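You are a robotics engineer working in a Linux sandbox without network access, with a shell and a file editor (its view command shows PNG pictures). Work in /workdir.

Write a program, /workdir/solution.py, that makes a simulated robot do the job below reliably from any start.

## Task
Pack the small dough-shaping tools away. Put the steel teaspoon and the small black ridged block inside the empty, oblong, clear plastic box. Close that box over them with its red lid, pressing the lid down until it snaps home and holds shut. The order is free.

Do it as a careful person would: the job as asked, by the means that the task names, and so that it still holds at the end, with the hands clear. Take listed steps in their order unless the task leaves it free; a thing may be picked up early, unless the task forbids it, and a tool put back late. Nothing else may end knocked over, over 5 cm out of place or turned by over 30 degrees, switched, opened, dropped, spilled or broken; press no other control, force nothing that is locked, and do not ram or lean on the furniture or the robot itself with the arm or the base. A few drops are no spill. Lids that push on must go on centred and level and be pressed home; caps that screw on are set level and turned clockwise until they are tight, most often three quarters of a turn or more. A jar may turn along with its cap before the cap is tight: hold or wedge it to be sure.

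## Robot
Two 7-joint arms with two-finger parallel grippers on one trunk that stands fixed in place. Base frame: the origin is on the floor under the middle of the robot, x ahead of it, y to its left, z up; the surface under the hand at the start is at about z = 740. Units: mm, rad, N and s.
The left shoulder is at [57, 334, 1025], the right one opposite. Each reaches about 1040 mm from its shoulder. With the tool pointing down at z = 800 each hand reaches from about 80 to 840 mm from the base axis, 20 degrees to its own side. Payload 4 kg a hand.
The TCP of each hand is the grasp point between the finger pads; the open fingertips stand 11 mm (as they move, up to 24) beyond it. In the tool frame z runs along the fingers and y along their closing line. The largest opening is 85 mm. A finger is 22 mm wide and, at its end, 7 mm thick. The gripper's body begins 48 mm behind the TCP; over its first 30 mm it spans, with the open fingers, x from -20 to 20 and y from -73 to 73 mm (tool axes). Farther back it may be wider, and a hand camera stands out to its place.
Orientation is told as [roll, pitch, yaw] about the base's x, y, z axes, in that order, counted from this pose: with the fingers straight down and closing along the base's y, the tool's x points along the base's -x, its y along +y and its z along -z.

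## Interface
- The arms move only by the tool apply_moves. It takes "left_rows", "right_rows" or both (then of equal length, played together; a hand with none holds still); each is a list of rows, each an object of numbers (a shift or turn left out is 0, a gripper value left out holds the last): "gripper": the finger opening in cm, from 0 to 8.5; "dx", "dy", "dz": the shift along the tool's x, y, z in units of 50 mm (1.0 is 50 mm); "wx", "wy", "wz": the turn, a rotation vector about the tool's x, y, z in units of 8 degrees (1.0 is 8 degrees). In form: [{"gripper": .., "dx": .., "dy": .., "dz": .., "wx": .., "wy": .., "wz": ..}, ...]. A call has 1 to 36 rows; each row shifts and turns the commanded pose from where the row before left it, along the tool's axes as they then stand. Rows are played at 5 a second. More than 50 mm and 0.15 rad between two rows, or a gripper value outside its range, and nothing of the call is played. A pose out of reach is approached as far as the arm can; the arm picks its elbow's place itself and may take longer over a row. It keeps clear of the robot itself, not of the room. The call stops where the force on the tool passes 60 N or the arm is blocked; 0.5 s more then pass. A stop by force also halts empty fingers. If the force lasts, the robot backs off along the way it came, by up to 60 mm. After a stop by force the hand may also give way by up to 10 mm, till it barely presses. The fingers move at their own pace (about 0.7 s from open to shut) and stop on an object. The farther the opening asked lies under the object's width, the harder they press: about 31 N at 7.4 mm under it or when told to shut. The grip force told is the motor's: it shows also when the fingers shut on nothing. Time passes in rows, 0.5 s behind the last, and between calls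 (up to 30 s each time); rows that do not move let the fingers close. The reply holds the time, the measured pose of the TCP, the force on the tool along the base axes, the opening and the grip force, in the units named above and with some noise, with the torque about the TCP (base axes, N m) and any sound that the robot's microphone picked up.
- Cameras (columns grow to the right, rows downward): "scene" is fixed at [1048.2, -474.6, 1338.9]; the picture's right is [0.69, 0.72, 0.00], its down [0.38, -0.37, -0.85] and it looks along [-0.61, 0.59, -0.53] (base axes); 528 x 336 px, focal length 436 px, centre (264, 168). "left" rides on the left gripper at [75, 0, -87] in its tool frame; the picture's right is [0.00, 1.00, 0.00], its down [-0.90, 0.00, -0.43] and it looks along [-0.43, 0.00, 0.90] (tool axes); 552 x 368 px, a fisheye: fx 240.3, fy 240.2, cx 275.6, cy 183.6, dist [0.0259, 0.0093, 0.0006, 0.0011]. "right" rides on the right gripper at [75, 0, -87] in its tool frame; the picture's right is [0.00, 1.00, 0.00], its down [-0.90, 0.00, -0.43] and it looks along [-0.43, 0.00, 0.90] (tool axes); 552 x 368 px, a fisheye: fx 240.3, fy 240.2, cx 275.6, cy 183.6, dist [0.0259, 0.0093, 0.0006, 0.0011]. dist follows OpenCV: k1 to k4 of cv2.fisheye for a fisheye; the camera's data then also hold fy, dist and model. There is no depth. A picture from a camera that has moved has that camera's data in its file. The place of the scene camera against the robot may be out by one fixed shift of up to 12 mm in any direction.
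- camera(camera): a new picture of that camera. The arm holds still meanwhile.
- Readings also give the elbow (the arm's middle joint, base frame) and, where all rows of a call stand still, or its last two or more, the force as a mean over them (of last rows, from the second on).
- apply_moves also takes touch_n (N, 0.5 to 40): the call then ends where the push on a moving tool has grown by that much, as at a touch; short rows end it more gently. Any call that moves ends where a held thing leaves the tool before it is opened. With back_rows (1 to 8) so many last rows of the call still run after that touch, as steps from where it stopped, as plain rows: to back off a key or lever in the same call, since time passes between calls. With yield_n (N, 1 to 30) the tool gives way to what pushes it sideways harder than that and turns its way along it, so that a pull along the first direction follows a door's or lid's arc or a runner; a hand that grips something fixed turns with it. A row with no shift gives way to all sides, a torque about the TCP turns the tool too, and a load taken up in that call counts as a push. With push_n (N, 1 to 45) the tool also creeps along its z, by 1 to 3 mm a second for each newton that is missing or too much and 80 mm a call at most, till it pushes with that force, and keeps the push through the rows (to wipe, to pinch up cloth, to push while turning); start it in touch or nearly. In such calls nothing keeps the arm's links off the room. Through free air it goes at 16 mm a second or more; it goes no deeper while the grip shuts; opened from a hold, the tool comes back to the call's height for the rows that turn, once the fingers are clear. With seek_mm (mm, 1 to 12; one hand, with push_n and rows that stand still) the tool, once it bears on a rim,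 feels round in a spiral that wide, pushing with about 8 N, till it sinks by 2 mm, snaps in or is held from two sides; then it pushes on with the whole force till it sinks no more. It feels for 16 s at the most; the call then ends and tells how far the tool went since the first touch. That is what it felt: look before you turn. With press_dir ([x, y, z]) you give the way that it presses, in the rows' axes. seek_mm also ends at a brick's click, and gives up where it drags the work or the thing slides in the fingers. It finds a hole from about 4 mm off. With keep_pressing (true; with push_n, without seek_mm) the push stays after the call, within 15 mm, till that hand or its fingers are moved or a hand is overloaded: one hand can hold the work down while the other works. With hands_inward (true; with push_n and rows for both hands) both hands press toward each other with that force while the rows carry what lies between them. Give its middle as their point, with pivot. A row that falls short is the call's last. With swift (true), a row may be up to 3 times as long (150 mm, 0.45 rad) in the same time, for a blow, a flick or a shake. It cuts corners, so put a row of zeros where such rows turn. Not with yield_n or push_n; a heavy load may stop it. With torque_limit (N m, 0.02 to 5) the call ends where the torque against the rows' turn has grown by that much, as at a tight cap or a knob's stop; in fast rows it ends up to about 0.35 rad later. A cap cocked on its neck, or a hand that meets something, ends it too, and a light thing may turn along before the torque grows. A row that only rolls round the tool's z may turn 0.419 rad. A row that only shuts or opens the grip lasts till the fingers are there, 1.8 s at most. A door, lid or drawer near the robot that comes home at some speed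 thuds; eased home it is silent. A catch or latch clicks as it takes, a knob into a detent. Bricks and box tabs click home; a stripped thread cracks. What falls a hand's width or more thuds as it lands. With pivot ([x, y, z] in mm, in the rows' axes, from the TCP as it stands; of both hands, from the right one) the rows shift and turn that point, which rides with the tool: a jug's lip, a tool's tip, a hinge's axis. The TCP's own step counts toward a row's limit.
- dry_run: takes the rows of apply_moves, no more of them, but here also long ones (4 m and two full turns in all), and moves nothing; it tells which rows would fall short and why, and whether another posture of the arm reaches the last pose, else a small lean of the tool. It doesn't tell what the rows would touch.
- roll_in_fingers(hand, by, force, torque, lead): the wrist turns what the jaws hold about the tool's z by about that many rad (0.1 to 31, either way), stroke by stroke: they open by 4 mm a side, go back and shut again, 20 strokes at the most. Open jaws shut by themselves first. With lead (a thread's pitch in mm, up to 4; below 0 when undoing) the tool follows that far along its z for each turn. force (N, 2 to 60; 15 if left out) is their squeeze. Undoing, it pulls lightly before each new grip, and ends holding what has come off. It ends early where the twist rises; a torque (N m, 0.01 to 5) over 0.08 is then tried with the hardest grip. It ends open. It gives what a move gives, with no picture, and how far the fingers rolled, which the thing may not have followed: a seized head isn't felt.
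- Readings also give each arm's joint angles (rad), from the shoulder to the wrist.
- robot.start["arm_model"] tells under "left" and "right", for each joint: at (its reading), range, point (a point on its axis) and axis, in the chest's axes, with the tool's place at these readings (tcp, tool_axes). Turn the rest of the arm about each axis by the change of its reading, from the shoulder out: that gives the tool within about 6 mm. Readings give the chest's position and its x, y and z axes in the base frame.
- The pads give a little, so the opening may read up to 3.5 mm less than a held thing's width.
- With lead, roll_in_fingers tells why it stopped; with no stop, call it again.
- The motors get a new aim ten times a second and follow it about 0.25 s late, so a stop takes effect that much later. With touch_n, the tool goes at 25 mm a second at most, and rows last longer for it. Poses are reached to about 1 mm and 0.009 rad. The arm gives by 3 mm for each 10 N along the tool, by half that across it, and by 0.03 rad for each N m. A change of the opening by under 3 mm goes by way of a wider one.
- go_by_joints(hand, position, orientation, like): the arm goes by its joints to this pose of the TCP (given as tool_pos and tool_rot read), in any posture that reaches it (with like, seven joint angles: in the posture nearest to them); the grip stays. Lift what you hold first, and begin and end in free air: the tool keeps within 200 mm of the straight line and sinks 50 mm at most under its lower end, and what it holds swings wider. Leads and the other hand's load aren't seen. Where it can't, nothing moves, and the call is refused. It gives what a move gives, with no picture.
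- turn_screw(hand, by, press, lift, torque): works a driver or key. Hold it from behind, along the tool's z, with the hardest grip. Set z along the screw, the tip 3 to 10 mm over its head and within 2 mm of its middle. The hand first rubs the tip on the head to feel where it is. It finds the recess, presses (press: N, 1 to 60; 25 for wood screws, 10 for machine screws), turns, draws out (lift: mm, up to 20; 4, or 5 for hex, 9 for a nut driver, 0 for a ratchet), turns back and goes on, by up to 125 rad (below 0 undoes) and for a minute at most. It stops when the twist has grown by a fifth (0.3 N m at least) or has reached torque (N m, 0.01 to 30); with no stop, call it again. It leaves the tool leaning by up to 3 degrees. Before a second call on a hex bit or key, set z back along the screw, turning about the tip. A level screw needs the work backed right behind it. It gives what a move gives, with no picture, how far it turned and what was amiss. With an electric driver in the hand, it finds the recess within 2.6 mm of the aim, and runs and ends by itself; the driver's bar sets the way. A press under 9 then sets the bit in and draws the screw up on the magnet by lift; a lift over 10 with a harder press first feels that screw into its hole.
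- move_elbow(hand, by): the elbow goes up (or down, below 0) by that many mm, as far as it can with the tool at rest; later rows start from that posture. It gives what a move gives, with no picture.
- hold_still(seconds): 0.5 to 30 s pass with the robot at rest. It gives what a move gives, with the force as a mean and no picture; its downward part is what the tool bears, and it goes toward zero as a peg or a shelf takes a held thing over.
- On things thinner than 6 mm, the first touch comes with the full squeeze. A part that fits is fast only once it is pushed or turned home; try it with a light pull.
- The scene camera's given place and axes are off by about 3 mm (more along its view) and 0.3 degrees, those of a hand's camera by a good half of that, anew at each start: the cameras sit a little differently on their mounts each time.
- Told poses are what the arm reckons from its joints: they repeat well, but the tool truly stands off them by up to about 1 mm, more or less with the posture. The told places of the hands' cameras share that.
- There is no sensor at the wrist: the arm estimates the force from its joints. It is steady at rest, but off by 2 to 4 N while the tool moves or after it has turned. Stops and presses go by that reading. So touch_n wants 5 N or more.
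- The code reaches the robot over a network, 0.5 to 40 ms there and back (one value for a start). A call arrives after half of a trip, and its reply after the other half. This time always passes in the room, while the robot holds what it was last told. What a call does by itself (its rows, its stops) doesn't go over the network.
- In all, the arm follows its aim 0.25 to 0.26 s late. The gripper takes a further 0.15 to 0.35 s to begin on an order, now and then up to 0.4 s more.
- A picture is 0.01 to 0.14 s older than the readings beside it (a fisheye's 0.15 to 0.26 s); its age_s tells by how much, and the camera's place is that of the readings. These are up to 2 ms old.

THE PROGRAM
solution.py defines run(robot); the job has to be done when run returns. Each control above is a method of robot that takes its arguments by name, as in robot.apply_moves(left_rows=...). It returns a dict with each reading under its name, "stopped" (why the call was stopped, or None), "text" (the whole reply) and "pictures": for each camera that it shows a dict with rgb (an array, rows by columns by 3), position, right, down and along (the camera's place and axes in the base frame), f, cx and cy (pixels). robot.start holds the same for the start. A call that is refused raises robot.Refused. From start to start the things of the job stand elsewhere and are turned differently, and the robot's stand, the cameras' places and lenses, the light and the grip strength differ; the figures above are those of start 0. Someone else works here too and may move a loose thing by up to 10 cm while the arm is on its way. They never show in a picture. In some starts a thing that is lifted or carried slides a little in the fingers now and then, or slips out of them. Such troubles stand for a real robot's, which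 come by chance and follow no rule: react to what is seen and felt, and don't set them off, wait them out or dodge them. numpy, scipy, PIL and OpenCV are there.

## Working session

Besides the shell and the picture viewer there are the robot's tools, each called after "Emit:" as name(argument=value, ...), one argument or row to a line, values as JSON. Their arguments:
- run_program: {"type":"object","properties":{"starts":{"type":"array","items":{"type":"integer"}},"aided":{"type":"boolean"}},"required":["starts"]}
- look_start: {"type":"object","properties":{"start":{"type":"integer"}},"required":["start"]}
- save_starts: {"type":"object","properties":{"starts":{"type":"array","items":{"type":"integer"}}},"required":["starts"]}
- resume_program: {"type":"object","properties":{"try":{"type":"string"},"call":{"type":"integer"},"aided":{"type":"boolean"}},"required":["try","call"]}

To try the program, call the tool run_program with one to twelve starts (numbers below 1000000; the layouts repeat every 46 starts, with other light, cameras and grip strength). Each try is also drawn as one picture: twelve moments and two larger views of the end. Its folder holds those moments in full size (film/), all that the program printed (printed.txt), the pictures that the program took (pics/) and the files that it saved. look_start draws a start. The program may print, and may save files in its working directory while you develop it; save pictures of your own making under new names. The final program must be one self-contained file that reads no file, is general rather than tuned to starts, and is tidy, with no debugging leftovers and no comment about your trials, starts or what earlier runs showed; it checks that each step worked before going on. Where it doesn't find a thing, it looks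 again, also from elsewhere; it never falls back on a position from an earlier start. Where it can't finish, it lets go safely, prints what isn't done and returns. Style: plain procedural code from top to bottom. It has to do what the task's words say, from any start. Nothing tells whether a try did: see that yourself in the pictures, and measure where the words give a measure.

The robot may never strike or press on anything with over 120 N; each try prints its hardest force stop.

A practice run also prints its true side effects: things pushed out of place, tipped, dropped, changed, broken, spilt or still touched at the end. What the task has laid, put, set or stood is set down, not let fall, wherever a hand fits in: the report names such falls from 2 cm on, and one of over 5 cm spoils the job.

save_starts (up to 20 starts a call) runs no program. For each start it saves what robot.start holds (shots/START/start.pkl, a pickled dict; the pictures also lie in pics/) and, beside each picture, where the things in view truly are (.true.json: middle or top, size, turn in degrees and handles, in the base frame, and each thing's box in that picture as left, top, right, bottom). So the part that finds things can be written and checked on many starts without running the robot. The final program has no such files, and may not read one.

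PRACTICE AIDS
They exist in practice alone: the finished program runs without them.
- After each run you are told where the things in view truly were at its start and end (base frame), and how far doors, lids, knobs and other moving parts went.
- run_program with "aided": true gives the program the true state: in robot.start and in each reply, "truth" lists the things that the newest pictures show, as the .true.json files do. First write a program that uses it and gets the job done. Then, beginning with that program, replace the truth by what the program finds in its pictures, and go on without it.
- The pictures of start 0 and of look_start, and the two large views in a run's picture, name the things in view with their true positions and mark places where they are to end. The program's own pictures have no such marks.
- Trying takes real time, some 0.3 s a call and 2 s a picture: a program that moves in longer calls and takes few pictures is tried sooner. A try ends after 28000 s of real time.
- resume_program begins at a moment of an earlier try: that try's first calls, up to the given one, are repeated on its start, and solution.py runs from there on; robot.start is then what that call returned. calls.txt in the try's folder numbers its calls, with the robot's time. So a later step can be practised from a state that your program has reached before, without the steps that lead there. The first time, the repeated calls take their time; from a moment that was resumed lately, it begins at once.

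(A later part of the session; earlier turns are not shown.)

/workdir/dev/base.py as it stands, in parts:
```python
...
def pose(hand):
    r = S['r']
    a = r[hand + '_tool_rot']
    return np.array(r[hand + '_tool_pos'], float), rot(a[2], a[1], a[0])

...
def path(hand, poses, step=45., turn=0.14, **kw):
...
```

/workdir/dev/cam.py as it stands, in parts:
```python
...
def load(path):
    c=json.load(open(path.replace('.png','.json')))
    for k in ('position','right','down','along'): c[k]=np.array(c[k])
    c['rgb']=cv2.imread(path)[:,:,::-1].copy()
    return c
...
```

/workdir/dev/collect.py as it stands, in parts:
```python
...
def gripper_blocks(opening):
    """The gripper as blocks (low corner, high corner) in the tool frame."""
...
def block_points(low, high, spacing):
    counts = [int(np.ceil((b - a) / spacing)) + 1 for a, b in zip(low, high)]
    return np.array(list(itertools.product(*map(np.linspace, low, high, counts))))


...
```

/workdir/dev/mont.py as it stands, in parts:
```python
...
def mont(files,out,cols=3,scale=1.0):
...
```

```bash
cd /workdir && cat dev/cam.py dev/collect.py dev/ov.py dev/mont.py; cat dev/base.py; ls runs shots
```

```text
import numpy as np, cv2, json
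def load(path):
    c=json.load(open(path.replace('.png','.json')))
    for k in ('position','right','down','along'): c[k]=np.array(c[k])
    c['rgb']=cv2.imread(path)[:,:,::-1].copy()
    return c
def project(c,P):
    d=np.asarray(P,float)-c['position']
    x,y,z=d@c['right'],d@c['down'],d@c['along']
    if c.get('model')=='fisheye':
        r=np.hypot(x,y)+1e-9; t=np.arctan2(r,z); k=c['dist']
        s=t*(1+k[0]*t**2+k[1]*t**4+k[2]*t**6+k[3]*t**8)/r
        return np.stack([c['cx']+c['f']*x*s,c['cy']+c['fy']*y*s],-1)
    return np.stack([c['cx']+c['f']*x/z,c['cy']+c['f']*y/z],-1)
def rays(c,uv):
    uv=np.asarray(uv,float)
    x=(uv[...,0]-c['cx'])/c['f']; y=(uv[...,1]-c['cy'])/c.get('fy',c['f'])
    if c.get('model')=='fisheye':
        r=np.hypot(x,y)+1e-9; t=r.copy(); k=c['dist']
        for _ in range(12): t=r/(1+k[0]*t**2+k[1]*t**4+k[2]*t**6+k[3]*t**8)
        x,y,z=x/r*np.sin(t),y/r*np.sin(t),np.cos(t)
    else: z=np.ones_like(x)
    return x[...,None]*c['right']+y[...,None]*c['down']+z[...,None]*c['along']
def hit(c,uv,val,ax=2):
    d=rays(c,uv); return c['position']+d*((val-c['position'][ax])/d[...,ax])[...,None]
"""Pack the teaspoon and the ridged block into the clear box and snap its red lid shut.

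Lengths are mm and angles rad, in the base frame. A pose is (position, rotation matrix).
"""
import itertools

import cv2
import numpy as np
from scipy import ndimage, optimize
from scipy.spatial.transform import Rotation

HANDS = ("left", "right")
TABLE = 740.0
UP = np.array([0.0, 0.0, 1.0])
TOOL_DOWN = np.diag([-1.0, 1.0, -1.0])
CAMERA_AT = np.array([75.0, 0.0, -87.0])
WRIST_TO_TCP = 309.5
REACH = 722.0  # shoulder to wrist, with the elbow still a little bent
OPEN = 85.0
TRAVEL_Z = 875.0

state = {}


# ---------------------------------------------------------------- geometry

def turn(vector):
    return Rotation.from_rotvec(vector).as_matrix()


def heading(angle):
    return np.array([np.cos(angle), np.sin(angle), 0.0])


def wrap(angle):
    return (angle + np.pi) % (2 * np.pi) - np.pi


def tool_axes(azimuth, lean=0.0, towards=0.0):
    """Fingers down with the camera on the side `azimuth`, then swung by `lean` to point `towards`."""
    return turn(np.cross(heading(towards), UP) * lean) @ turn(UP * (azimuth + np.pi)) @ TOOL_DOWN


def swing_and_azimuth(axes):
    """The inverse of tool_axes: the swing as a rotation vector, and the camera's azimuth."""
    normal = np.cross(-UP, axes[:, 2])
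    size = np.linalg.norm(normal)
    swing = normal * np.arctan2(size, -axes[2, 2]) / max(size, 1e-9)
    camera_side = turn(-swing) @ axes[:, 0]
    return swing, np.arctan2(camera_side[1], camera_side[0])


def tip_length(opening):
    """How far the fingertips stand beyond the TCP; they swing on their links."""
    return np.sqrt(57.5 ** 2 - (opening / 2 - 5.5) ** 2) - 33.0


def gripper_blocks(opening):
    """The gripper as blocks (low corner, high corner) in the tool frame."""
    half, tip = opening / 2, tip_length(opening)
    side = [((-11, half, tip - 20), (11, half + 8, tip)),
            ((-12, half, tip - 42), (12, half + 15, tip - 20)),
            ((-20, half, tip - 60), (20, half + 31, tip - 42)),
            ((-20, half, -78), (20, max(half + 31, 64), tip - 60))]
    mirrored = [((a[0], -b[1], a[2]), (b[0], -a[1], b[2])) for a, b in side]
    return side + mirrored + [((-20, -40, -78), (20, 40, -54)), ((-40, -45, -200), (40, 45, -70))]


def block_points(low, high, spacing):
    counts = [int(np.ceil((b - a) / spacing)) + 1 for a, b in zip(low, high)]
    return np.array(list(itertools.product(*map(np.linspace, low, high, counts))))


def shoulder(hand):
    return state["shoulder"][hand]


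def bearing(hand, point):
    offset = point - shoulder(hand)
    return np.arctan2(offset[1], offset[0])


def wrist(pose):
    return pose[0] - WRIST_TO_TCP * pose[1][:, 2]


def wrist_roll(hand, pose):
    """The roll of the hand against its arm: 0 with the camera facing away from the shoulder."""
    return wrap(swing_and_azimuth(pose[1])[1] - bearing(hand, wrist(pose)))


def reachable(hand, pose, spare=0.0):
    return (np.linalg.norm(wrist(pose) - shoulder(hand)) < REACH - spare
            and abs(wrist_roll(hand, pose)) < 2.45)


def raised(pose, height):
    return pose[0] + UP * height, pose[1]


# ---------------------------------------------------------------- motion

def reading(hand, name):
    return np.array(state["reply"][f"{hand}_{name}"], float)


def measured(hand):
    axes = Rotation.from_euler("xyz", reading(hand, "tool_rot")).as_matrix() @ TOOL_DOWN
    return reading(hand, "tool_pos"), axes


def rows_between(start, end, step, angle):
    spin = Rotation.from_matrix(start[1].T @ end[1]).as_rotvec()
    count = int(max(1, np.ceil(np.linalg.norm(end[0] - start[0]) / step),
                    np.ceil(np.linalg.norm(spin) / angle)))
    rows = []
    for i in range(count):
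        shift = (start[1] @ turn(spin * i / count)).T @ (end[0] - start[0])
        values = np.r_[shift / 50, spin / np.radians(8)] / count
        rows.append(dict(zip(("dx", "dy", "dz", "wx", "wy", "wz"), values.tolist())))
    return rows


def follow(hand, poses, step=40.0, angle=0.14, **options):
    """Move straight from pose to pose. Returns why the hand stopped short, or None."""
    stops = [state["aim"][hand]] + list(poses)
    rows = [row for a, b in zip(stops, stops[1:]) for row in rows_between(a, b, step, angle)]
    state["aim"][hand] = stops[-1]
    for first in range(0, len(rows), 36):
        state["reply"] = state["robot"].apply_moves(**{f"{hand}_rows": rows[first:first + 36]}, **options)
        if state["reply"]["stopped"]:
            state["aim"][hand] = measured(hand)
            return state["reply"]["stopped"]
    return None


def set_opening(hand, opening):
    state["reply"] = state["robot"].apply_moves(**{f"{hand}_rows": [{"gripper": opening / 10}]})
    if state["reply"]["stopped"]:
        state["aim"][hand] = measured(hand)
    return float(reading(hand, "grip_width"))


def within_reach(hand, pose):
    """The pose, drawn level towards the shoulder as far as the arm needs."""
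    offset = wrist(pose) - shoulder(hand)
    level = np.hypot(*offset[:2])
    excess = max(0.0, level - np.sqrt((REACH + 4) ** 2 - offset[2] ** 2))
    return pose[0] - excess * offset * [1, 1, 0] / level, pose[1]


def travel(hand, goal, height=TRAVEL_Z, step=40.0):
    """Go over the things to a pose, rolling the wrist the way round that its joint allows."""
    start = state["aim"][hand]
    joints = reading(hand, "joint angles")
    roll = (joints[6] + joints[4] * np.cos(joints[5])) * (1 if hand == "right" else -1)
    swing_a, azimuth_a = swing_and_azimuth(start[1])
    expected = bearing(hand, wrist(start)) + roll
    azimuth_a = expected + wrap(azimuth_a - expected)
    swing_b = swing_and_azimuth(goal[1])[0]
    azimuth_b = bearing(hand, wrist(goal)) + wrist_roll(hand, goal)
    a, b = (p + UP * max(0.0, height - p[2]) for p in (start[0], goal[0]))
    count = 1 + int(max(np.linalg.norm(b - a) / step,
                        np.hypot(azimuth_b - azimuth_a, np.linalg.norm(swing_b - swing_a)) / 0.13))
    way = [within_reach(hand, (a + (b - a) * s,
                               turn(swing_a + (swing_b - swing_a) * s)
                               @ tool_axes(azimuth_a + (azimuth_b - azimuth_a) * s)))
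           for s in np.linspace(0, 1, count + 1)]
    stopped = follow(hand, way + [goal], step=step + 5)
    if not stopped and np.linalg.norm(measured(hand)[0] - goal[0]) > 8:
        state["aim"][hand] = measured(hand)
        return "fell short"
    return stopped


def view_pose(hand, target, distance, azimuth=None, sight=(-0.2, 0.0, 1.0)):
    """The most upright pose from which the camera sees the target along `sight` (tool axes)."""
    towards = bearing(hand, target)
    sight = np.array(sight) / np.linalg.norm(sight)
    for lean in np.radians(np.arange(0, 61, 3)):
        axes = tool_axes(towards if azimuth is None else azimuth, lean, towards)
        pose = target - axes @ (sight * distance + CAMERA_AT), axes
        if reachable(hand, pose):
            return pose
    return None


def begin(robot):
    state.update(robot=robot, reply=robot.start)
    chest = np.array(robot.start["chest position"])
    state["shoulder"] = {hand: chest + robot.start["arm_model"][hand]["point"][1] for hand in HANDS}
    state["aim"] = {hand: measured(hand) for hand in HANDS}


import json
def run(robot):
    begin(robot)
    T={}; log=[]
    def pic(hand,tag):
        r=robot.camera(camera=hand)
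        for t in r['truth']:
            if 'centre' in t and t['name'] in ('lid','food box','teaspoon','small ridged block'): T[t['name']]=t
        p=r['pictures'][hand]
        log.append(dict(tag=tag,hand=hand,truth=dict(T),tool=[measured(hand)[0].tolist(),measured(hand)[1].tolist()],pos=np.array(p['position']).tolist()))
    for t in robot.start['truth']:
        if 'centre' in t and t['name'] in ('lid','food box','teaspoon','small ridged block'): T[t['name']]=t
    park={'left':(np.array([480,380,1000.]),tool_axes(0)),'right':(np.array([480,-330,1000.]),tool_axes(0))}
    for hand,y in (('right',-170),('left',300)):
        for x,lean in ((600,0),(720,10),(820,24)):
            s=travel(hand,(np.array([x,y,1000.]),tool_axes(0,np.radians(lean),0)))
            if s: print('survey',hand,x,s)
            pic(hand,'survey')
        travel(hand,park[hand])
    last='left'
    for name in ('teaspoon','small ridged block','food box','lid'):
        if name not in T: print('no',name); continue
        c=np.array(T[name]['centre']); c[2]=T[name]['foot_top_z'][1]
        hand='left' if c[1]>0 else 'right'
        if hand!=last: travel(last,park[last]); last=hand
        b=bearing(hand,c)
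        for az in ((b-np.pi/2,b+np.pi/2) if name in('lid','food box') else (b,b+1.3)):
            pose=view_pose(hand,c,210,az)
            if pose is None: print('no view',name); continue
            s=travel(hand,pose)
            if s: print(name,s)
            pic(hand,name)
    json.dump(log,open('log.json','w'))
import pickle, json, numpy as np, cv2, glob,os
S=sorted(int(os.path.basename(p)) for p in glob.glob('shots/*'))
for s in S:
    st=pickle.load(open(f'shots/{s}/start.pkl','rb'))
    T={}
    for c in ['scene','left','right']:
        for t in json.load(open(f'shots/{s}/pics/000_{c}.true.json'))['things']:
            T[(t['name'],'top' in t)]=t
    print(s,'L',st['left_tool_pos'],st['left_tool_rot'],'R',st['right_tool_pos'],st['right_tool_rot'], 'chest',st['chest position'])
    for k,t in sorted(T.items()):
        print('    ',k[0],t.get('centre',t.get('top')),t['size'],t['yaw'],t.get('tilt'),t.get('foot_top_z'),t.get('handles',''))
import sys, cv2, numpy as np
def mont(files,out,cols=3,scale=1.0):
    ims=[]
    for f in files:
        im=cv2.imread(f) if isinstance(f,str) else f
        c=np.zeros((368,552,3),np.uint8); c[:min(368,im.shape[0]),:min(552,im.shape[1])]=im[:368,:552]
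        if isinstance(f,str): cv2.putText(c,f[-34:],(3,12),0,0.4,(0,255,255),1)
        ims.append(c)
    while len(ims)%cols: ims.append(np.zeros_like(ims[0]))
    m=np.vstack([np.hstack(ims[i:i+cols]) for i in range(0,len(ims),cols)])
    if scale!=1: m=cv2.resize(m,None,fx=scale,fy=scale,interpolation=cv2.INTER_AREA)
    cv2.imwrite(out,m)
if __name__=='__main__':
    mont(sys.argv[3:],sys.argv[1],int(sys.argv[2]))
import numpy as np, cv2, pickle
from scipy.spatial.transform import Rotation as Rot
np.set_printoptions(precision=1, suppress=True, linewidth=200)
R0 = np.diag([-1.0, 1.0, -1.0])
S = {}

def rot(yaw=0.0, pitch=0.0, roll=0.0):
    return Rot.from_euler('xyz', [roll, pitch, yaw]).as_matrix() @ R0

def pose(hand):
    r = S['r']
    a = r[hand + '_tool_rot']
    return np.array(r[hand + '_tool_pos'], float), rot(a[2], a[1], a[0])

def begin(robot):
    S['robot'] = robot; S['r'] = robot.start
    for h in ('left','right'): S[h] = pose(h)

def rows_to(p0, Ra, p1, Rb, step=45.0, turn=0.14, grip=None):
    rv = Rot.from_matrix(Ra.T @ Rb).as_rotvec()
    n = int(max(1, np.ceil(np.linalg.norm(p1 - p0) / step), np.ceil(np.linalg.norm(rv) / turn)))
    rows = []
    for i in range(n):
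        Ri = Ra @ Rot.from_rotvec(rv * i / n).as_matrix()
        d = Ri.T @ (p1 - p0) / n / 50
        w = rv / n / np.radians(8)
        row = dict(dx=d[0], dy=d[1], dz=d[2], wx=w[0], wy=w[1], wz=w[2])
        row = {k: float(v) for k, v in row.items()}
        if grip is not None: row['gripper'] = grip / 10
        rows.append(row)
    return rows

def move(hand, p1, Rb=None, step=45.0, grip=None, quiet=False, **kw):
    p0, Ra = S[hand]
    p1 = np.array(p1, float)
    if Rb is None: Rb = Ra
    rows = rows_to(p0, Ra, p1, Rb, step, grip=grip)
    for i in range(0, len(rows), 36):
        S['r'] = S['robot'].apply_moves(**{hand + '_rows': rows[i:i + 36]}, **kw)
        if S['r']['stopped']: break
    p, R = pose(hand)
    S[hand] = (p, R) if S['r']['stopped'] else (p1, Rb)
    snd = [l for l in S['r']['text'].split('\n') if 'sound' in l or 'heard' in l]
    if not quiet or snd: print('move', hand, p1, '->', p - p1, 'ang', 1000 * Rot.from_matrix(R @ Rb.T).as_rotvec(), str(S['r']['stopped'])[:20], S['r'][hand+'_contact_force'], S['r'][hand+'_grip_width'], snd)
    return S['r']

def grip(hand, mm):
    S['r'] = S['robot'].apply_moves(**{hand + '_rows': [dict(gripper=mm / 10)]})
    print('grip', hand, mm, '->', S['r'][hand + '_grip_width'], S['r'][hand + '_grasp_force'], S['r'][hand+'_contact_force'], S['r']['stopped'])

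def truth(name, cam='scene'):
    r = S['robot'].camera(camera=cam)
    for t in r['truth']:
        if t['name'] == name and 'centre' in t:
            print('   truth', name, t['centre'], t['yaw'], t['tilt'], t['foot_top_z'])
            return t
def Rz(a): return Rot.from_rotvec([0,0,a]).as_matrix()

def path(hand, poses, step=45., turn=0.14, **kw):
    p0, Ra = S[hand]; rows=[]
    for p1,Rb in poses:
        rows += rows_to(p0,Ra,p1,Rb,step,turn); p0,Ra=p1,Rb
    for i in range(0, len(rows), 36):
        S['r'] = S['robot'].apply_moves(**{hand + '_rows': rows[i:i + 36]}, **kw)
        if S['r']['stopped']: print('STOP',S['r']['stopped']); break
    S[hand] = pose(hand) if S['r']['stopped'] else (p0, Ra)
    return S['r']
def things(cam):
    r=S['robot'].camera(camera=cam)
    return {t['name']:t for t in r['truth'] if 'centre' in t}
runs:
003_start0
004_start0
005_start0
006_start0
007_start0
008_start1
009_start1
010_start1
011_start13
012_start13
012_start4
012_start9
013_start0
013_start1
013_start10
013_start12
013_start15
013_start16
013_start17
013_start19
013_start2
013_start3
013_start6
013_start8
014_start22
014_start23
014_start24
014_start25
014_start29
015_start3

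shots:
0
1
10
11
12
13
14
15
16
17
18
19
2
20
21
22
23
24
25
26
27
28
29
3
4
5
6
7
8
9
```

```bash
cd /workdir && python dev/ov.py | cut -c1-170 | grep -v "^  " ; python - <<'E'
import pickle,numpy as np
for s in range(30):
    st=pickle.load(open(f'shots/{s}/start.pkl','rb'))
    print(s,st['left_joint angles'],st['left_elbow'],'|',st['right_joint angles'],st['right_elbow'])
print(st['arm_model'])
E
```

```text
0 L [467.9, 277.7, 1092.1] [0.002, 0.0, 0.002] R [512.8, -178.4, 1029.2] [-0.002, 0.0, -0.002] chest [-0.2, -0.2, 1024.6]
1 L [411.4, 206.8, 1118.9] [-0.002, 0.0, 0.002] R [497.2, -219.2, 1023.9] [0.0, 0.0, 0.0] chest [0.2, 0.0, 1024.8]
2 L [515.3, 171.9, 1017.0] [0.0, 0.0, 0.0] R [465.1, -281.0, 1100.7] [0.002, 0.0, 0.0] chest [0.1, -0.2, 1024.7]
3 L [476.5, 261.9, 1055.5] [0.0, -0.002, 0.0] R [499.4, -213.9, 1028.9] [0.0, 0.0, 0.0] chest [0.2, -0.0, 1024.9]
4 L [331.8, 714.1, 1048.6] [0.002, 0.002, -0.001] R [455.7, -60.2, 1015.6] [0.0, 0.002, -0.002] chest [-0.1, -0.1, 1024.9]
5 L [450.7, 303.7, 1105.1] [0.0, -0.001, 0.0] R [450.3, -93.2, 1101.1] [0.0, 0.0, 0.0] chest [0.1, -0.0, 1024.8]
6 L [489.1, 235.8, 1024.1] [0.0, 0.0, -0.002] R [514.7, -175.8, 1039.6] [0.0, 0.0, -0.002] chest [-0.4, -0.0, 1024.9]
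7 L [413.4, 200.1, 1116.4] [0.0, 0.002, 0.001] R [422.5, -182.3, 1077.8] [0.0, -0.002, 0.0] chest [0.1, 0.1, 1024.8]
8 L [444.9, 441.8, 1118.1] [0.0, 0.0, 0.0] R [375.4, -24.7, 1106.1] [0.0, 0.0, 0.0] chest [-0.1, -0.0, 1024.8]
9 L [502.0, 208.4, 1042.7] [0.0, 0.0, 0.0] R [411.8, -205.3, 1115.3] [0.0, -0.002, -0.002] chest [-0.1, 0.1, 1024.8]
10 L [437.8, 322.6, 1046.8] [0.0, -0.002, -0.001] R [521.2, -154.5, 1037.1] [0.0, -0.002, 0.0] chest [-0.1, 0.0, 1024.7]
11 L [303.1, 579.2, 1089.7] [-0.002, 0.0, -0.002] R [513.3, -179.3, 1027.5] [0.0, 0.0, 0.0] chest [0.2, -0.0, 1024.7]
12 L [328.9, 551.3, 1106.0] [0.0, 0.0, 0.0] R [484.4, -246.0, 1033.2] [0.0, 0.0, 0.0] chest [-0.3, 0.0, 1025.0]
13 L [473.4, 267.3, 1066.3] [0.0, 0.0, 0.0] R [438.7, -136.8, 1062.3] [0.0, 0.0, 0.0] chest [0.2, -0.1, 1024.9]
14 L [471.3, 271.1, 1096.0] [0.002, 0.0, 0.0] R [453.4, -81.8, 1042.9] [0.0, -0.002, -0.002] chest [-0.0, 0.0, 1024.7]
15 L [435.6, 452.2, 1121.9] [0.0, 0.0, 0.0] R [376.7, 2.9, 1073.1] [0.0, 0.0, -0.002] chest [-0.1, -0.1, 1024.7]
16 L [387.7, 247.4, 1109.9] [0.0, 0.0, 0.0] R [374.3, -39.1, 1074.1] [0.0, 0.0, -0.002] chest [0.1, 0.1, 1024.9]
17 L [271.2, 606.0, 1103.4] [0.0, 0.0, 0.0] R [453.1, -77.6, 1048.9] [-0.002, 0.004, 0.0] chest [0.1, -0.1, 1024.8]
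18 L [502.8, 205.5, 1043.9] [-0.002, 0.0, 0.0] R [492.8, -229.2, 1035.6] [0.002, 0.0, -0.002] chest [-0.1, 0.1, 1024.8]
19 L [464.6, 281.2, 1102.8] [0.0, 0.0, -0.002] R [449.1, -96.8, 1107.3] [0.0, 0.0, 0.0] chest [-0.2, -0.2, 1024.9]
20 L [469.7, 273.0, 1109.2] [0.0, -0.005, -0.002] R [435.8, -145.9, 1064.2] [0.0, 0.002, -0.002] chest [0.0, -0.0, 1024.6]
21 L [459.6, 290.7, 1079.2] [0.0, -0.004, 0.0] R [450.4, -96.7, 1114.4] [0.0, 0.0, -0.003] chest [0.1, -0.0, 1024.7]
22 L [461.0, 287.7, 1044.4] [0.0, -0.002, 0.0] R [374.0, -41.9, 1094.8] [0.0, 0.0, 0.0] chest [-0.1, 0.1, 1024.8]
23 L [410.4, 356.8, 1090.4] [0.0, -0.002, 0.0] R [376.3, 16.3, 1033.9] [0.0, 0.0, 0.0] chest [-0.1, -0.0, 1024.7]
24 L [472.9, 267.8, 1062.5] [0.0, 0.0, 0.0] R [530.1, -119.2, 1011.1] [-0.002, 0.0, 0.0] chest [-0.0, -0.1, 1024.9]
25 L [474.7, 264.3, 1019.3] [0.0, 0.0, 0.0] R [439.8, -135.0, 1083.0] [0.0, 0.0, -0.002] chest [-0.2, -0.0, 1024.8]
26 L [455.4, 296.9, 1060.8] [0.0, -0.002, 0.0] R [372.9, -44.3, 1101.7] [0.002, 0.0, 0.001] chest [-0.1, 0.1, 1024.7]
27 L [512.1, 181.7, 1036.1] [0.0, 0.0, 0.0] R [440.3, -130.9, 1090.7] [0.0, 0.0, 0.0] chest [0.2, 0.0, 1024.7]
28 L [438.6, 321.7, 1121.1] [0.0, -0.003, 0.0] R [531.7, -111.9, 1026.3] [0.0, 0.0, 0.0] chest [0.2, -0.1, 1024.7]
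29 L [523.1, 148.8, 1035.9] [0.0, 0.0, 0.0] R [423.2, -179.6, 1095.5] [0.0, -0.002, 0.001] chest [-0.0, 0.0, 1024.7]
0 [-0.625, 0.454, -1.189, 1.412, 0.421, 1.55, 2.606] [200.1, 443.2, 1404.9] | [-0.145, 0.534, -0.791, 1.358, 0.377, 1.403, 2.503] [267.0, -368.2, 1389.0]
1 [-0.012, 0.161, -0.417, 1.463, 0.065, 1.531, 2.737] [125.0, 337.2, 1440.9] | [-0.365, 0.545, -1.007, 1.461, 0.461, 1.388, 2.482] [256.0, -414.1, 1387.9]
2 [-0.082, 0.527, -0.691, 1.374, 0.333, 1.36, 2.531] [266.9, 354.1, 1390.0] | [-0.649, 0.456, -1.222, 1.396, 0.424, 1.576, 2.609] [197.0, -446.0, 1405.0]
3 [2.436, -0.796, 1.445, 1.532, 0.796, 1.688, 2.215] [293.0, 514.1, 1324.0] | [-0.377, 0.579, -1.082, 1.436, 0.51, 1.428, 2.433] [266.9, -421.0, 1380.0]
4 [-0.867, 0.391, 0.138, 1.36, -0.051, 1.395, -2.138] [160.0, 456.1, 1413.1] | [0.438, 0.447, -0.246, 1.396, 0.108, 1.312, 2.45] [225.9, -258.2, 1405.0]
5 [-0.747, 0.394, -1.21, 1.435, 0.368, 1.559, 2.702] [169.0, 443.1, 1414.8] | [0.29, 0.375, -0.398, 1.248, 0.143, 1.546, 2.477] [207.0, -292.0, 1416.9]
6 [-0.25, 0.415, -0.686, 1.506, 0.267, 1.314, 2.681] [218.9, 378.1, 1411.1] | [-0.134, 0.532, -0.787, 1.323, 0.372, 1.433, 2.508] [267.0, -365.2, 1390.1]
7 [-0.518, 0.36, -1.248, 1.442, 0.339, 1.581, 2.433] [178.8, 409.0, 1420.9] | [-0.361, 0.344, -1.042, 1.517, 0.298, 1.45, 2.45] [185.0, -386.0, 1423.0]
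8 [0.237, 0.229, 0.689, 1.41, -0.143, 1.553, -2.7] [158.0, 312.9, 1434.1] | [0.771, 0.3, 0.007, 1.306, -0.002, 1.536, 2.377] [152.9, -246.9, 1427.0]
9 [-0.093, 0.421, -0.552, 1.4, 0.22, 1.381, 2.681] [227.9, 352.0, 1410.0] | [-0.555, 0.361, -1.281, 1.457, 0.346, 1.576, 2.435] [176.0, -413.9, 1421.1]
10 [-0.904, 0.674, -1.621, 1.632, 0.674, 1.553, 2.396] [209.9, 540.0, 1358.0] | [-0.049, 0.548, -0.724, 1.283, 0.356, 1.436, 2.496] [275.0, -348.0, 1385.8]
11 [-0.766, 0.087, 0.042, 1.627, -0.005, 1.428, -2.334] [83.0, 358.8, 1444.1] | [-0.148, 0.536, -0.792, 1.361, 0.379, 1.396, 2.505] [267.9, -367.9, 1389.0]
12 [-0.553, 0.08, 0.155, 1.583, -0.012, 1.48, -2.433] [87.1, 353.0, 1444.0] | [-0.501, 0.539, -1.133, 1.499, 0.49, 1.414, 2.491] [241.0, -439.4, 1389.1]
13 [-0.145, 0.29, -0.4, 1.477, 0.113, 1.4, 2.883] [175.1, 352.9, 1429.0] | [0.007, 0.349, -0.66, 1.457, 0.213, 1.407, 2.47] [200.0, -336.0, 1422.1]
14 [-0.613, 0.49, -1.243, 1.386, 0.464, 1.583, 2.557] [212.0, 449.1, 1399.0] | [0.325, 0.408, -0.363, 1.381, 0.147, 1.377, 2.452] [218.9, -282.9, 1412.0]
15 [0.468, 0.272, 1.072, 1.424, -0.239, 1.585, -2.557] [170.0, 284.0, 1428.9] | [0.81, 0.356, 0.003, 1.33, -0.002, 1.454, 2.334] [165.0, -226.9, 1419.1]
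16 [-0.052, 0.072, -0.319, 1.585, 0.023, 1.491, 2.875] [88.1, 337.1, 1445.0] | [0.656, 0.288, -0.12, 1.429, 0.035, 1.426, 2.363] [157.0, -262.0, 1428.8]
17 [-0.953, 0.082, -0.033, 1.588, 0.003, 1.471, -2.222] [76.1, 360.9, 1443.9] | [0.353, 0.41, -0.333, 1.354, 0.131, 1.401, 2.459] [217.9, -278.0, 1410.9]
18 [-0.124, 0.438, -0.616, 1.389, 0.251, 1.393, 2.649] [233.0, 358.2, 1407.0] | [-0.447, 0.572, -1.143, 1.454, 0.52, 1.443, 2.442] [257.2, -435.2, 1382.0]
19 [-0.658, 0.466, -1.248, 1.393, 0.44, 1.59, 2.597] [199.0, 450.1, 1404.0] | [0.279, 0.368, -0.405, 1.236, 0.141, 1.564, 2.482] [205.0, -294.9, 1418.0]
20 [-0.581, 0.424, -1.127, 1.36, 0.384, 1.583, 2.641] [194.9, 430.1, 1410.7] | [-0.051, 0.344, -0.716, 1.471, 0.225, 1.412, 2.468] [197.1, -344.0, 1422.0]
21 [-0.695, 0.438, -1.201, 1.48, 0.408, 1.497, 2.639] [187.0, 448.0, 1408.0] | [0.29, 0.368, -0.389, 1.213, 0.138, 1.587, 2.485] [204.9, -293.0, 1417.9]
22 [-0.637, 0.424, -1.084, 1.567, 0.379, 1.381, 2.66] [189.9, 436.8, 1411.1] | [0.742, 0.272, 0.003, 1.381, 0.0, 1.489, 2.402] [147.0, -258.0, 1429.9]
23 [1.929, -0.546, 1.395, 1.644, 0.538, 1.597, 2.592] [145.0, 525.9, 1388.0] | [0.827, 0.394, -0.002, 1.398, 0.0, 1.347, 2.313] [174.0, -214.1, 1413.0]
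24 [-0.229, 0.304, -0.515, 1.485, 0.15, 1.391, 2.848] [178.9, 363.9, 1426.9] | [0.112, 0.583, -0.557, 1.258, 0.3, 1.382, 2.492] [288.0, -311.0, 1378.0]
25 [-0.349, 0.377, -0.712, 1.58, 0.253, 1.279, 2.74] [199.9, 388.0, 1418.1] | [0.054, 0.333, -0.602, 1.396, 0.188, 1.468, 2.492] [195.0, -328.9, 1423.9]
26 [-0.735, 0.456, -1.234, 1.543, 0.433, 1.45, 2.62] [187.1, 457.1, 1404.9] | [0.724, 0.265, -0.017, 1.368, 0.003, 1.508, 2.403] [146.0, -261.1, 1430.8]
27 [-0.15, 0.524, -0.785, 1.349, 0.367, 1.417, 2.52] [262.9, 368.0, 1390.9] | [0.082, 0.333, -0.578, 1.368, 0.18, 1.492, 2.496] [194.1, -325.2, 1423.9]
28 [-0.883, 0.606, -1.655, 1.424, 0.614, 1.737, 2.468] [199.1, 519.0, 1375.1] | [0.127, 0.586, -0.567, 1.204, 0.305, 1.433, 2.485] [289.0, -307.2, 1376.9]
29 [-0.007, 0.548, -0.67, 1.269, 0.332, 1.435, 2.508] [275.9, 338.1, 1386.1] | [-0.227, 0.283, -0.831, 1.464, 0.209, 1.485, 2.541] [167.8, -362.9, 1429.9]
{'left': {'at': [-0.0075, 0.54734, -0.66933, 1.2692, 0.33249, 1.43414, 2.50717], 'range': [[-3.05433, 3.05433], [-2.19911, 2.19911], [-3.05433, 3.05433], [0.03491, 2.53073], [-3.05433, 3.05433], [-2.04204, 2.04204], [-3.05433, 3.05433]], 'point': [[60.0, 330.0, -128.4], [60.0, 335.4, 0.0], [169.4, 342.6, 179.6], [275.5, 338.4, 361.4], [438.6, 211.1, 335.0], [523.1, 148.8, 320.6], [523.0, 148.7, 153.2]], 'axis': [[0.0, 0.0, -1.0], [-0.0075, 1.0, 0.0], [0.5204, 0.0039, 0.8539], [0.5239, 0.7882, -0.3229], [0.7984, -0.5865, -0.1361], [0.592, 0.8059, 0.0004], [0.0003, 0.0003, -1.0]], 'slides': [False, False, False, False, False, False, False], 'tcp': [523.1, 148.8, 11.1], 'tool_axes': [[-1.0, -0.0008, -0.0003], [-0.0008, 1.0, 0.0003], [0.0003, 0.0003, -1.0]]}, 'right': {'at': [-0.22689, 0.28222, -0.8313, 1.46398, 0.20857, 1.4844, 2.5405], 'range': [[-3.05433, 3.05433], [-2.19911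, 2.19911], [-3.05433, 3.05433], [0.03491, 2.53073], [-3.05433, 3.05433], [-2.04204, 2.04204], [-3.05433, 3.05433]], 'point': [[60.0, -330.0, -128.4], [58.8, -335.2, 0.0], [114.5, -354.6, 202.1], [168.1, -362.6, 405.4], [335.9, -239.8, 389.2], [422.8, -179.9, 380.3], [423.0, -179.6, 212.8]], 'axis': [[0.0, 0.0, 1.0], [0.225, 0.9744, 0.0], [-0.2714, 0.0627, -0.9604], [-0.5397, 0.8163, 0.2058], [-0.8213, -0.5642, 0.0842], [-0.5663, 0.8242, -0.0006], [-0.002, -0.0006, 1.0]], 'slides': [False, False, False, False, False, False, False], 'tcp': [423.3, -179.6, 70.8], 'tool_axes': [[-1.0, -0.0009, -0.002], [-0.0009, 1.0, 0.0006], [0.002, 0.0006, -1.0]]}}
```

```bash
cd /workdir && python - <<'E'
import pickle, json, numpy as np, glob,os
for s in range(30):
    T={}
    for c in ['scene','left','right']:
        for t in json.load(open(f'shots/{s}/pics/000_{c}.true.json'))['things']:
            if 'centre' in t: T[t['name']]=t
    print(s,' | '.join(f"{n[:5]} {T[n]['centre'][0]:.0f},{T[n]['centre'][1]:.0f} @{T[n]['yaw']:.0f}" if n in T else n[:5]+' ?' for n in ('food box','small ridged block','teaspoon','lid')), '||', [ (n,int(t['centre'][0]),int(t['centre'][1])) for n,t in T.items() if n not in ('food box','small ridged block','teaspoon','lid')])
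E
```

```text
0 food  695,55 @147 | small 591,205 @74 | teasp 714,323 @-166 | lid 680,-220 @-90 || []
1 food  623,20 @-101 | small 630,249 @-102 | teasp 728,209 @90 | lid 730,-220 @-90 || []
2 food  620,-25 @106 | small 871,-193 @-80 | teasp 796,145 @-128 | lid 730,-270 @-90 || []
3 food  803,85 @-66 | small 929,-10 @-98 | teasp 965,156 @156 | lid 730,-170 @-90 || []
4 food  729,127 @-104 | small 881,311 @-75 | teasp 767,465 @56 | lid ? || []
5 food  735,80 @-153 | small 587,250 @-8 | teasp 730,276 @23 | lid ? || []
6 food  691,-1 @140 | small 913,142 @-7 | teasp 619,371 @32 | lid 730,-220 @-90 || []
7 food  650,-41 @120 | small 762,125 @-136 | teasp 617,229 @-142 | lid 680,-270 @-90 || []
8 food  582,253 @-48 | small 709,438 @-141 | teasp 808,209 @165 | lid ? || []
9 food  891,-56 @41 | small 936,228 @147 | teasp 747,172 @57 | lid ? || []
10 food  880,148 @8 | small 702,350 @-21 | teasp 669,198 @27 | lid 730,-170 @-90 || []
11 food  721,-46 @-68 | small 864,223 @-116 | teasp 765,337 @101 | lid 780,-270 @-90 || []
12 food  655,-173 @-88 | small 726,143 @67 | teasp 795,267 @51 | lid 780,-220 @-90 || []
13 food  751,-13 @58 | small 1005,64 @-8 | teasp 703,439 @2 | lid 730,-220 @-90 || []
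14 food  663,164 @73 | small 824,3 @111 | teasp 559,330 @-20 | lid 680,-220 @-90 || []
15 food  700,212 @-34 | small 904,501 @-56 | teasp 702,559 @-146 | lid ? || []
16 food  672,217 @-90 | small 914,252 @109 | teasp 786,315 @93 | lid ? || []
17 food  781,106 @-69 | small 886,307 @-60 | teasp 682,319 @180 | lid ? || []
18 food  708,-54 @14 | small 634,69 @160 | teasp 828,80 @166 | lid 730,-270 @-90 || []
19 food  590,139 @1 | small 974,88 @-74 | teasp 566,372 @-160 | lid 680,-220 @-90 || []
20 food  692,14 @108 | small 701,279 @153 | teasp 751,420 @163 | lid 730,-220 @-90 || []
21 food  581,190 @-83 | small 800,251 @36 | teasp 653,341 @18 | lid 680,-170 @-90 || []
22 food  724,184 @-123 | small 915,266 @85 | teasp 612,430 @-170 | lid ? || []
23 food  685,305 @53 | small 705,466 @-138 | teasp 856,371 @-25 | lid ? || []
24 food  742,95 @-92 | small 649,105 @-72 | teasp 738,289 @172 | lid 680,-220 @-90 || []
25 food  899,42 @-9 | small 789,342 @123 | teasp 679,318 @-65 | lid 680,-170 @-90 || []
26 food  781,137 @56 | small 719,417 @-103 | teasp 628,314 @120 | lid ? || []
27 food  710,-54 @167 | small 865,281 @126 | teasp 843,165 @44 | lid ? || []
28 food  709,134 @154 | small 819,420 @-145 | teasp 684,324 @-172 | lid 780,-270 @-90 || []
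29 food  866,-52 @179 | small 849,108 @42 | teasp 736,141 @-51 | lid ? || []
```

View /workdir/start0/pics/000_scene.png

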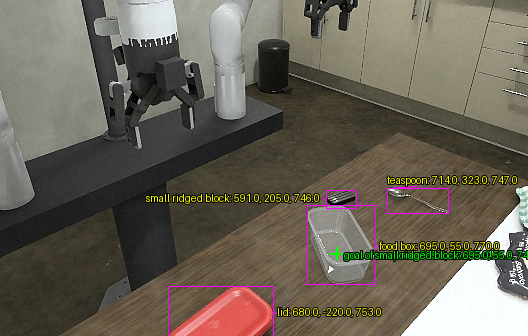

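```bash
cd /workdir && ls runs/013_start0/pics runs/013_start0 | head -50; python dev/mont.py /tmp/m1.png 3 $(ls runs/013_start0/pics/*.png | grep -v /000_ | head -6); python dev/mont.py /tmp/m2.png 3 $(ls runs/012_start13/pics/*.png | grep -v /000_ | head -15 | tail -12); python -c "
import json;print(json.load(open('shots/0/pics/000_scene.true.json')))"
```

```text
runs/013_start0:
calls.txt
film
film.png
log.json
pics
printed.txt
solution.py

runs/013_start0/pics:
000_left.json
000_left.png
000_right.json
000_right.png
000_scene.json
000_scene.png
003_right.json
003_right.png
005_right.json
005_right.png
007_right.json
007_right.png
012_left.json
012_left.png
014_left.json
014_left.png
016_left.json
016_left.png
020_left.json
020_left.png
023_left.json
023_left.png
025_left.json
025_left.png
028_left.json
028_left.png
031_left.json
031_left.png
034_left.json
034_left.png
038_right.json
038_right.png
041_right.json
041_right.png
{'time_s': 0.0, 'things': [{'name': 'teaspoon', 'centre': [714.0, 323.0, 747.0], 'size': [140.0, 29.0, 14.0], 'yaw': -166.0, 'tilt': 0, 'foot_top_z': [740.0, 754.0], 'handles': [[733.0, 328.0, 747.0]], 'box': [387, 188, 448, 213]}, {'name': 'food box', 'top': [695.0, 55.0, 744.0], 'size': [130.0, 58.0], 'yaw': 147.0}, {'name': 'small ridged block', 'centre': [591.0, 205.0, 746.0], 'size': [60.0, 28.0, 13.0], 'yaw': 74.0, 'tilt': 0, 'foot_top_z': [740.0, 753.0], 'box': [326, 190, 356, 208]}, {'name': 'food box', 'centre': [695.0, 55.0, 770.0], 'size': [162.0, 90.0, 61.0], 'yaw': 147.0, 'tilt': 0, 'foot_top_z': [740.0, 801.0], 'box': [307, 205, 375, 284]}, {'name': 'lid', 'centre': [680.0, -220.0, 753.0], 'size': [170.0, 98.0, 17.0], 'yaw': -90.0, 'tilt': 3, 'foot_top_z': [740.0, 767.0], 'box': [168, 286, 273, 336]}]}
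```

View /tmp/m1.png

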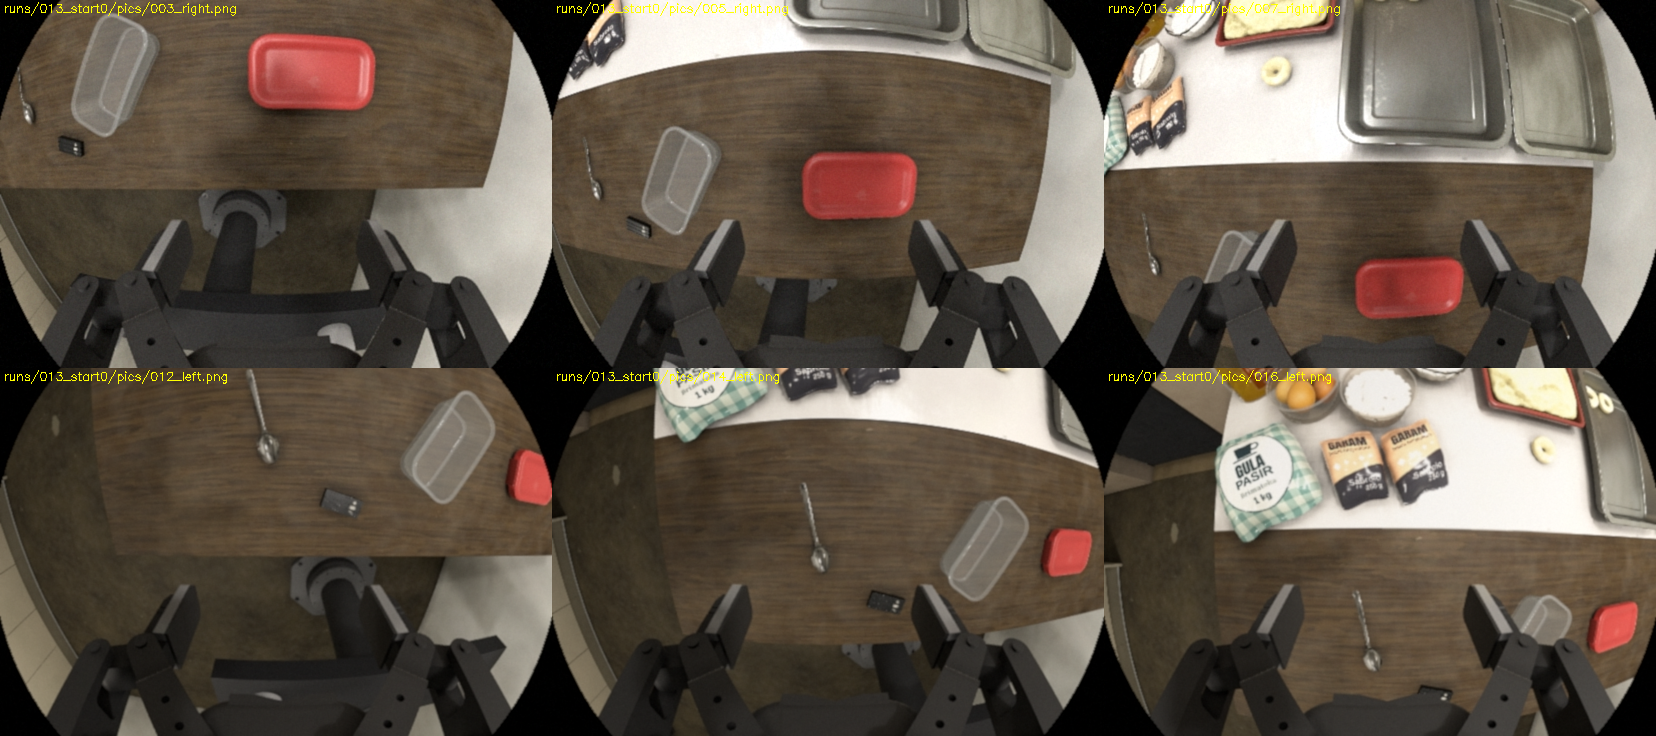

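View /tmp/m2.png

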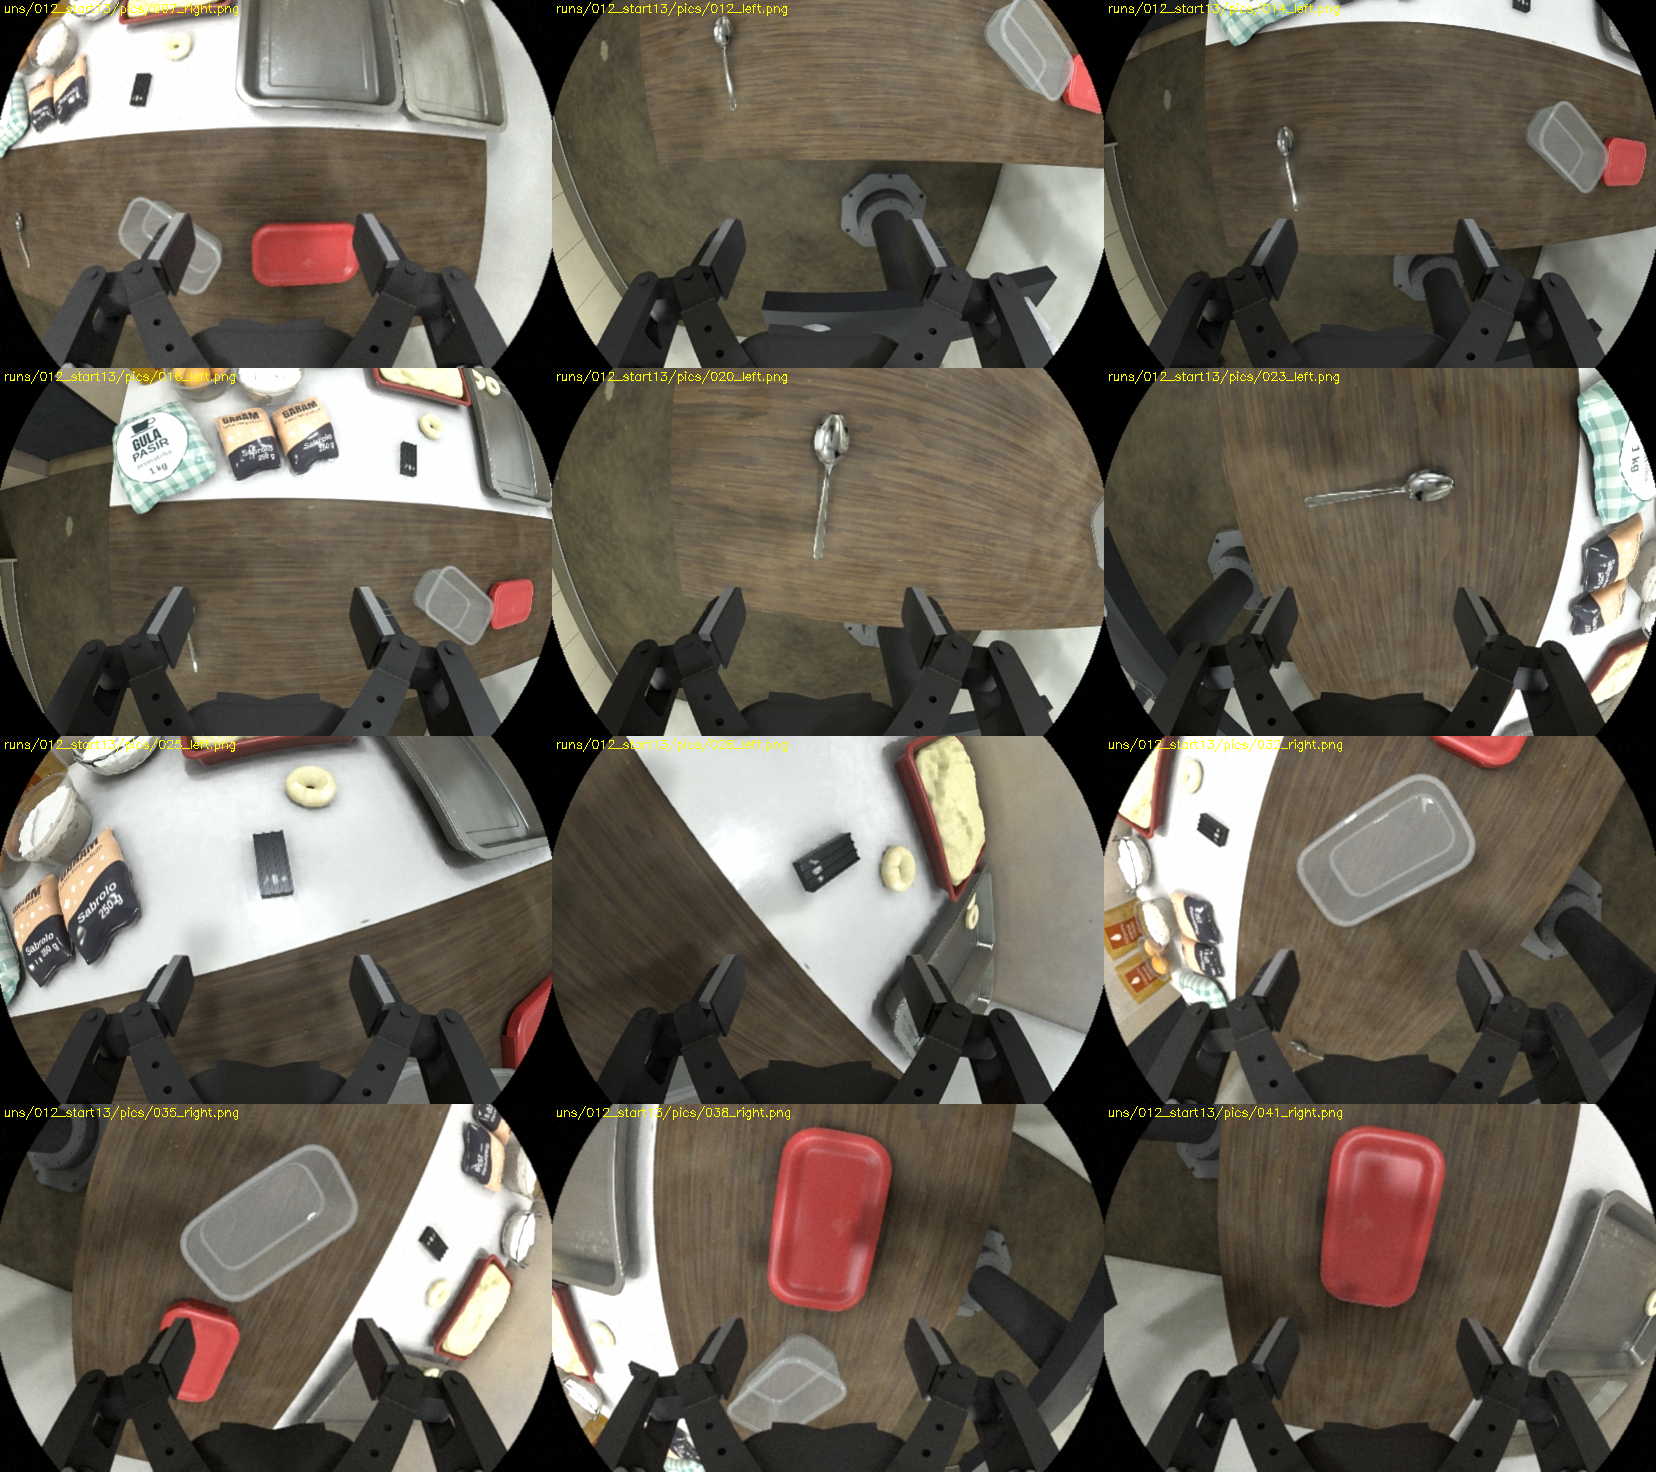

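```bash
cd /workdir && cat > parts/d_vision.py <<'E'
# ---------------------------------------------------------------- pictures

def project(picture, points):
    """Pixels (column, row) of base-frame points in a fisheye picture."""
    offset = points - picture["position"]
    x, y, z = (offset @ np.array(picture[axis]) for axis in ("right", "down", "along"))
    radius = np.hypot(x, y) + 1e-9
    angle = np.arctan2(radius, z)
    scale = angle * np.polyval([*picture["dist"][::-1], 1.0], angle ** 2) / radius
    return np.stack([picture["cx"] + picture["f"] * x * scale,
                     picture["cy"] + picture["fy"] * y * scale], -1).astype(np.float32)


def clear_pixels(picture, pose, opening):
    """The part of a hand's picture that lies inside the lens circle and off the gripper."""
    clear = np.zeros(picture["rgb"].shape[:2], np.uint8)
    cv2.circle(clear, (int(picture["cx"]), int(picture["cy"])), 268, 1, -1)
    for low, high in gripper_blocks(opening)[:-1]:
        pixels = project(picture, pose[0] + block_points(low, high, 10) @ pose[1].T)
        cv2.fillConvexPoly(clear, cv2.convexHull(pixels.astype(np.int32)), 0)
    return cv2.erode(clear, np.ones((9, 9), np.uint8))
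E
cat > dev/data.py <<'E'
import sys,glob,json,os,numpy as np,cv2
sys.path.insert(0,'/workdir/dev')
from cam import load
def lib():
    src=''.join(open(f).read() for f in sorted(glob.glob('/workdir/parts/*.py')))
    open('/tmp/sol_lib.py','w').write(src)
    sys.path.insert(0,'/tmp')
    import importlib, sol_lib
    importlib.reload(sol_lib)
    return sol_lib
def runs():
    return sorted(glob.glob('/workdir/runs/01[234]_start*'),key=lambda p:int(p.split('start')[-1]))
def pics(run):
    log=json.load(open(run+'/log.json'))
    fs=[f for f in sorted(glob.glob(run+'/pics/*.png')) if '/000_' not in f]
    out=[]
    for e,f in zip(log,fs):
        p=load(f); p['file']=f; p['tag']=e['tag']; p['hand']=e['hand']; p['truth']=log[-1]['truth']; p['truth_now']=e['truth']
        p['pose']=(np.array(e['tool'][0]),np.array(e['tool'][1]))
        out.append(p)
    return out
E
cat > /tmp/t1.py <<'E'
import sys; sys.path.insert(0,'/workdir/dev')
from data import *
from mont import mont
L=lib()
P=pics(runs()[0])
ims=[]
for p in P[:6]:
    c=L.clear_pixels(p,p['pose'],85)
    im=p['rgb'][:,:,::-1].copy(); im[c==0,0]=200
    ims.append(im)
mont(ims,'/tmp/m1.png',3)
E
python /tmp/t1.py
```

```text
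(no output)
```

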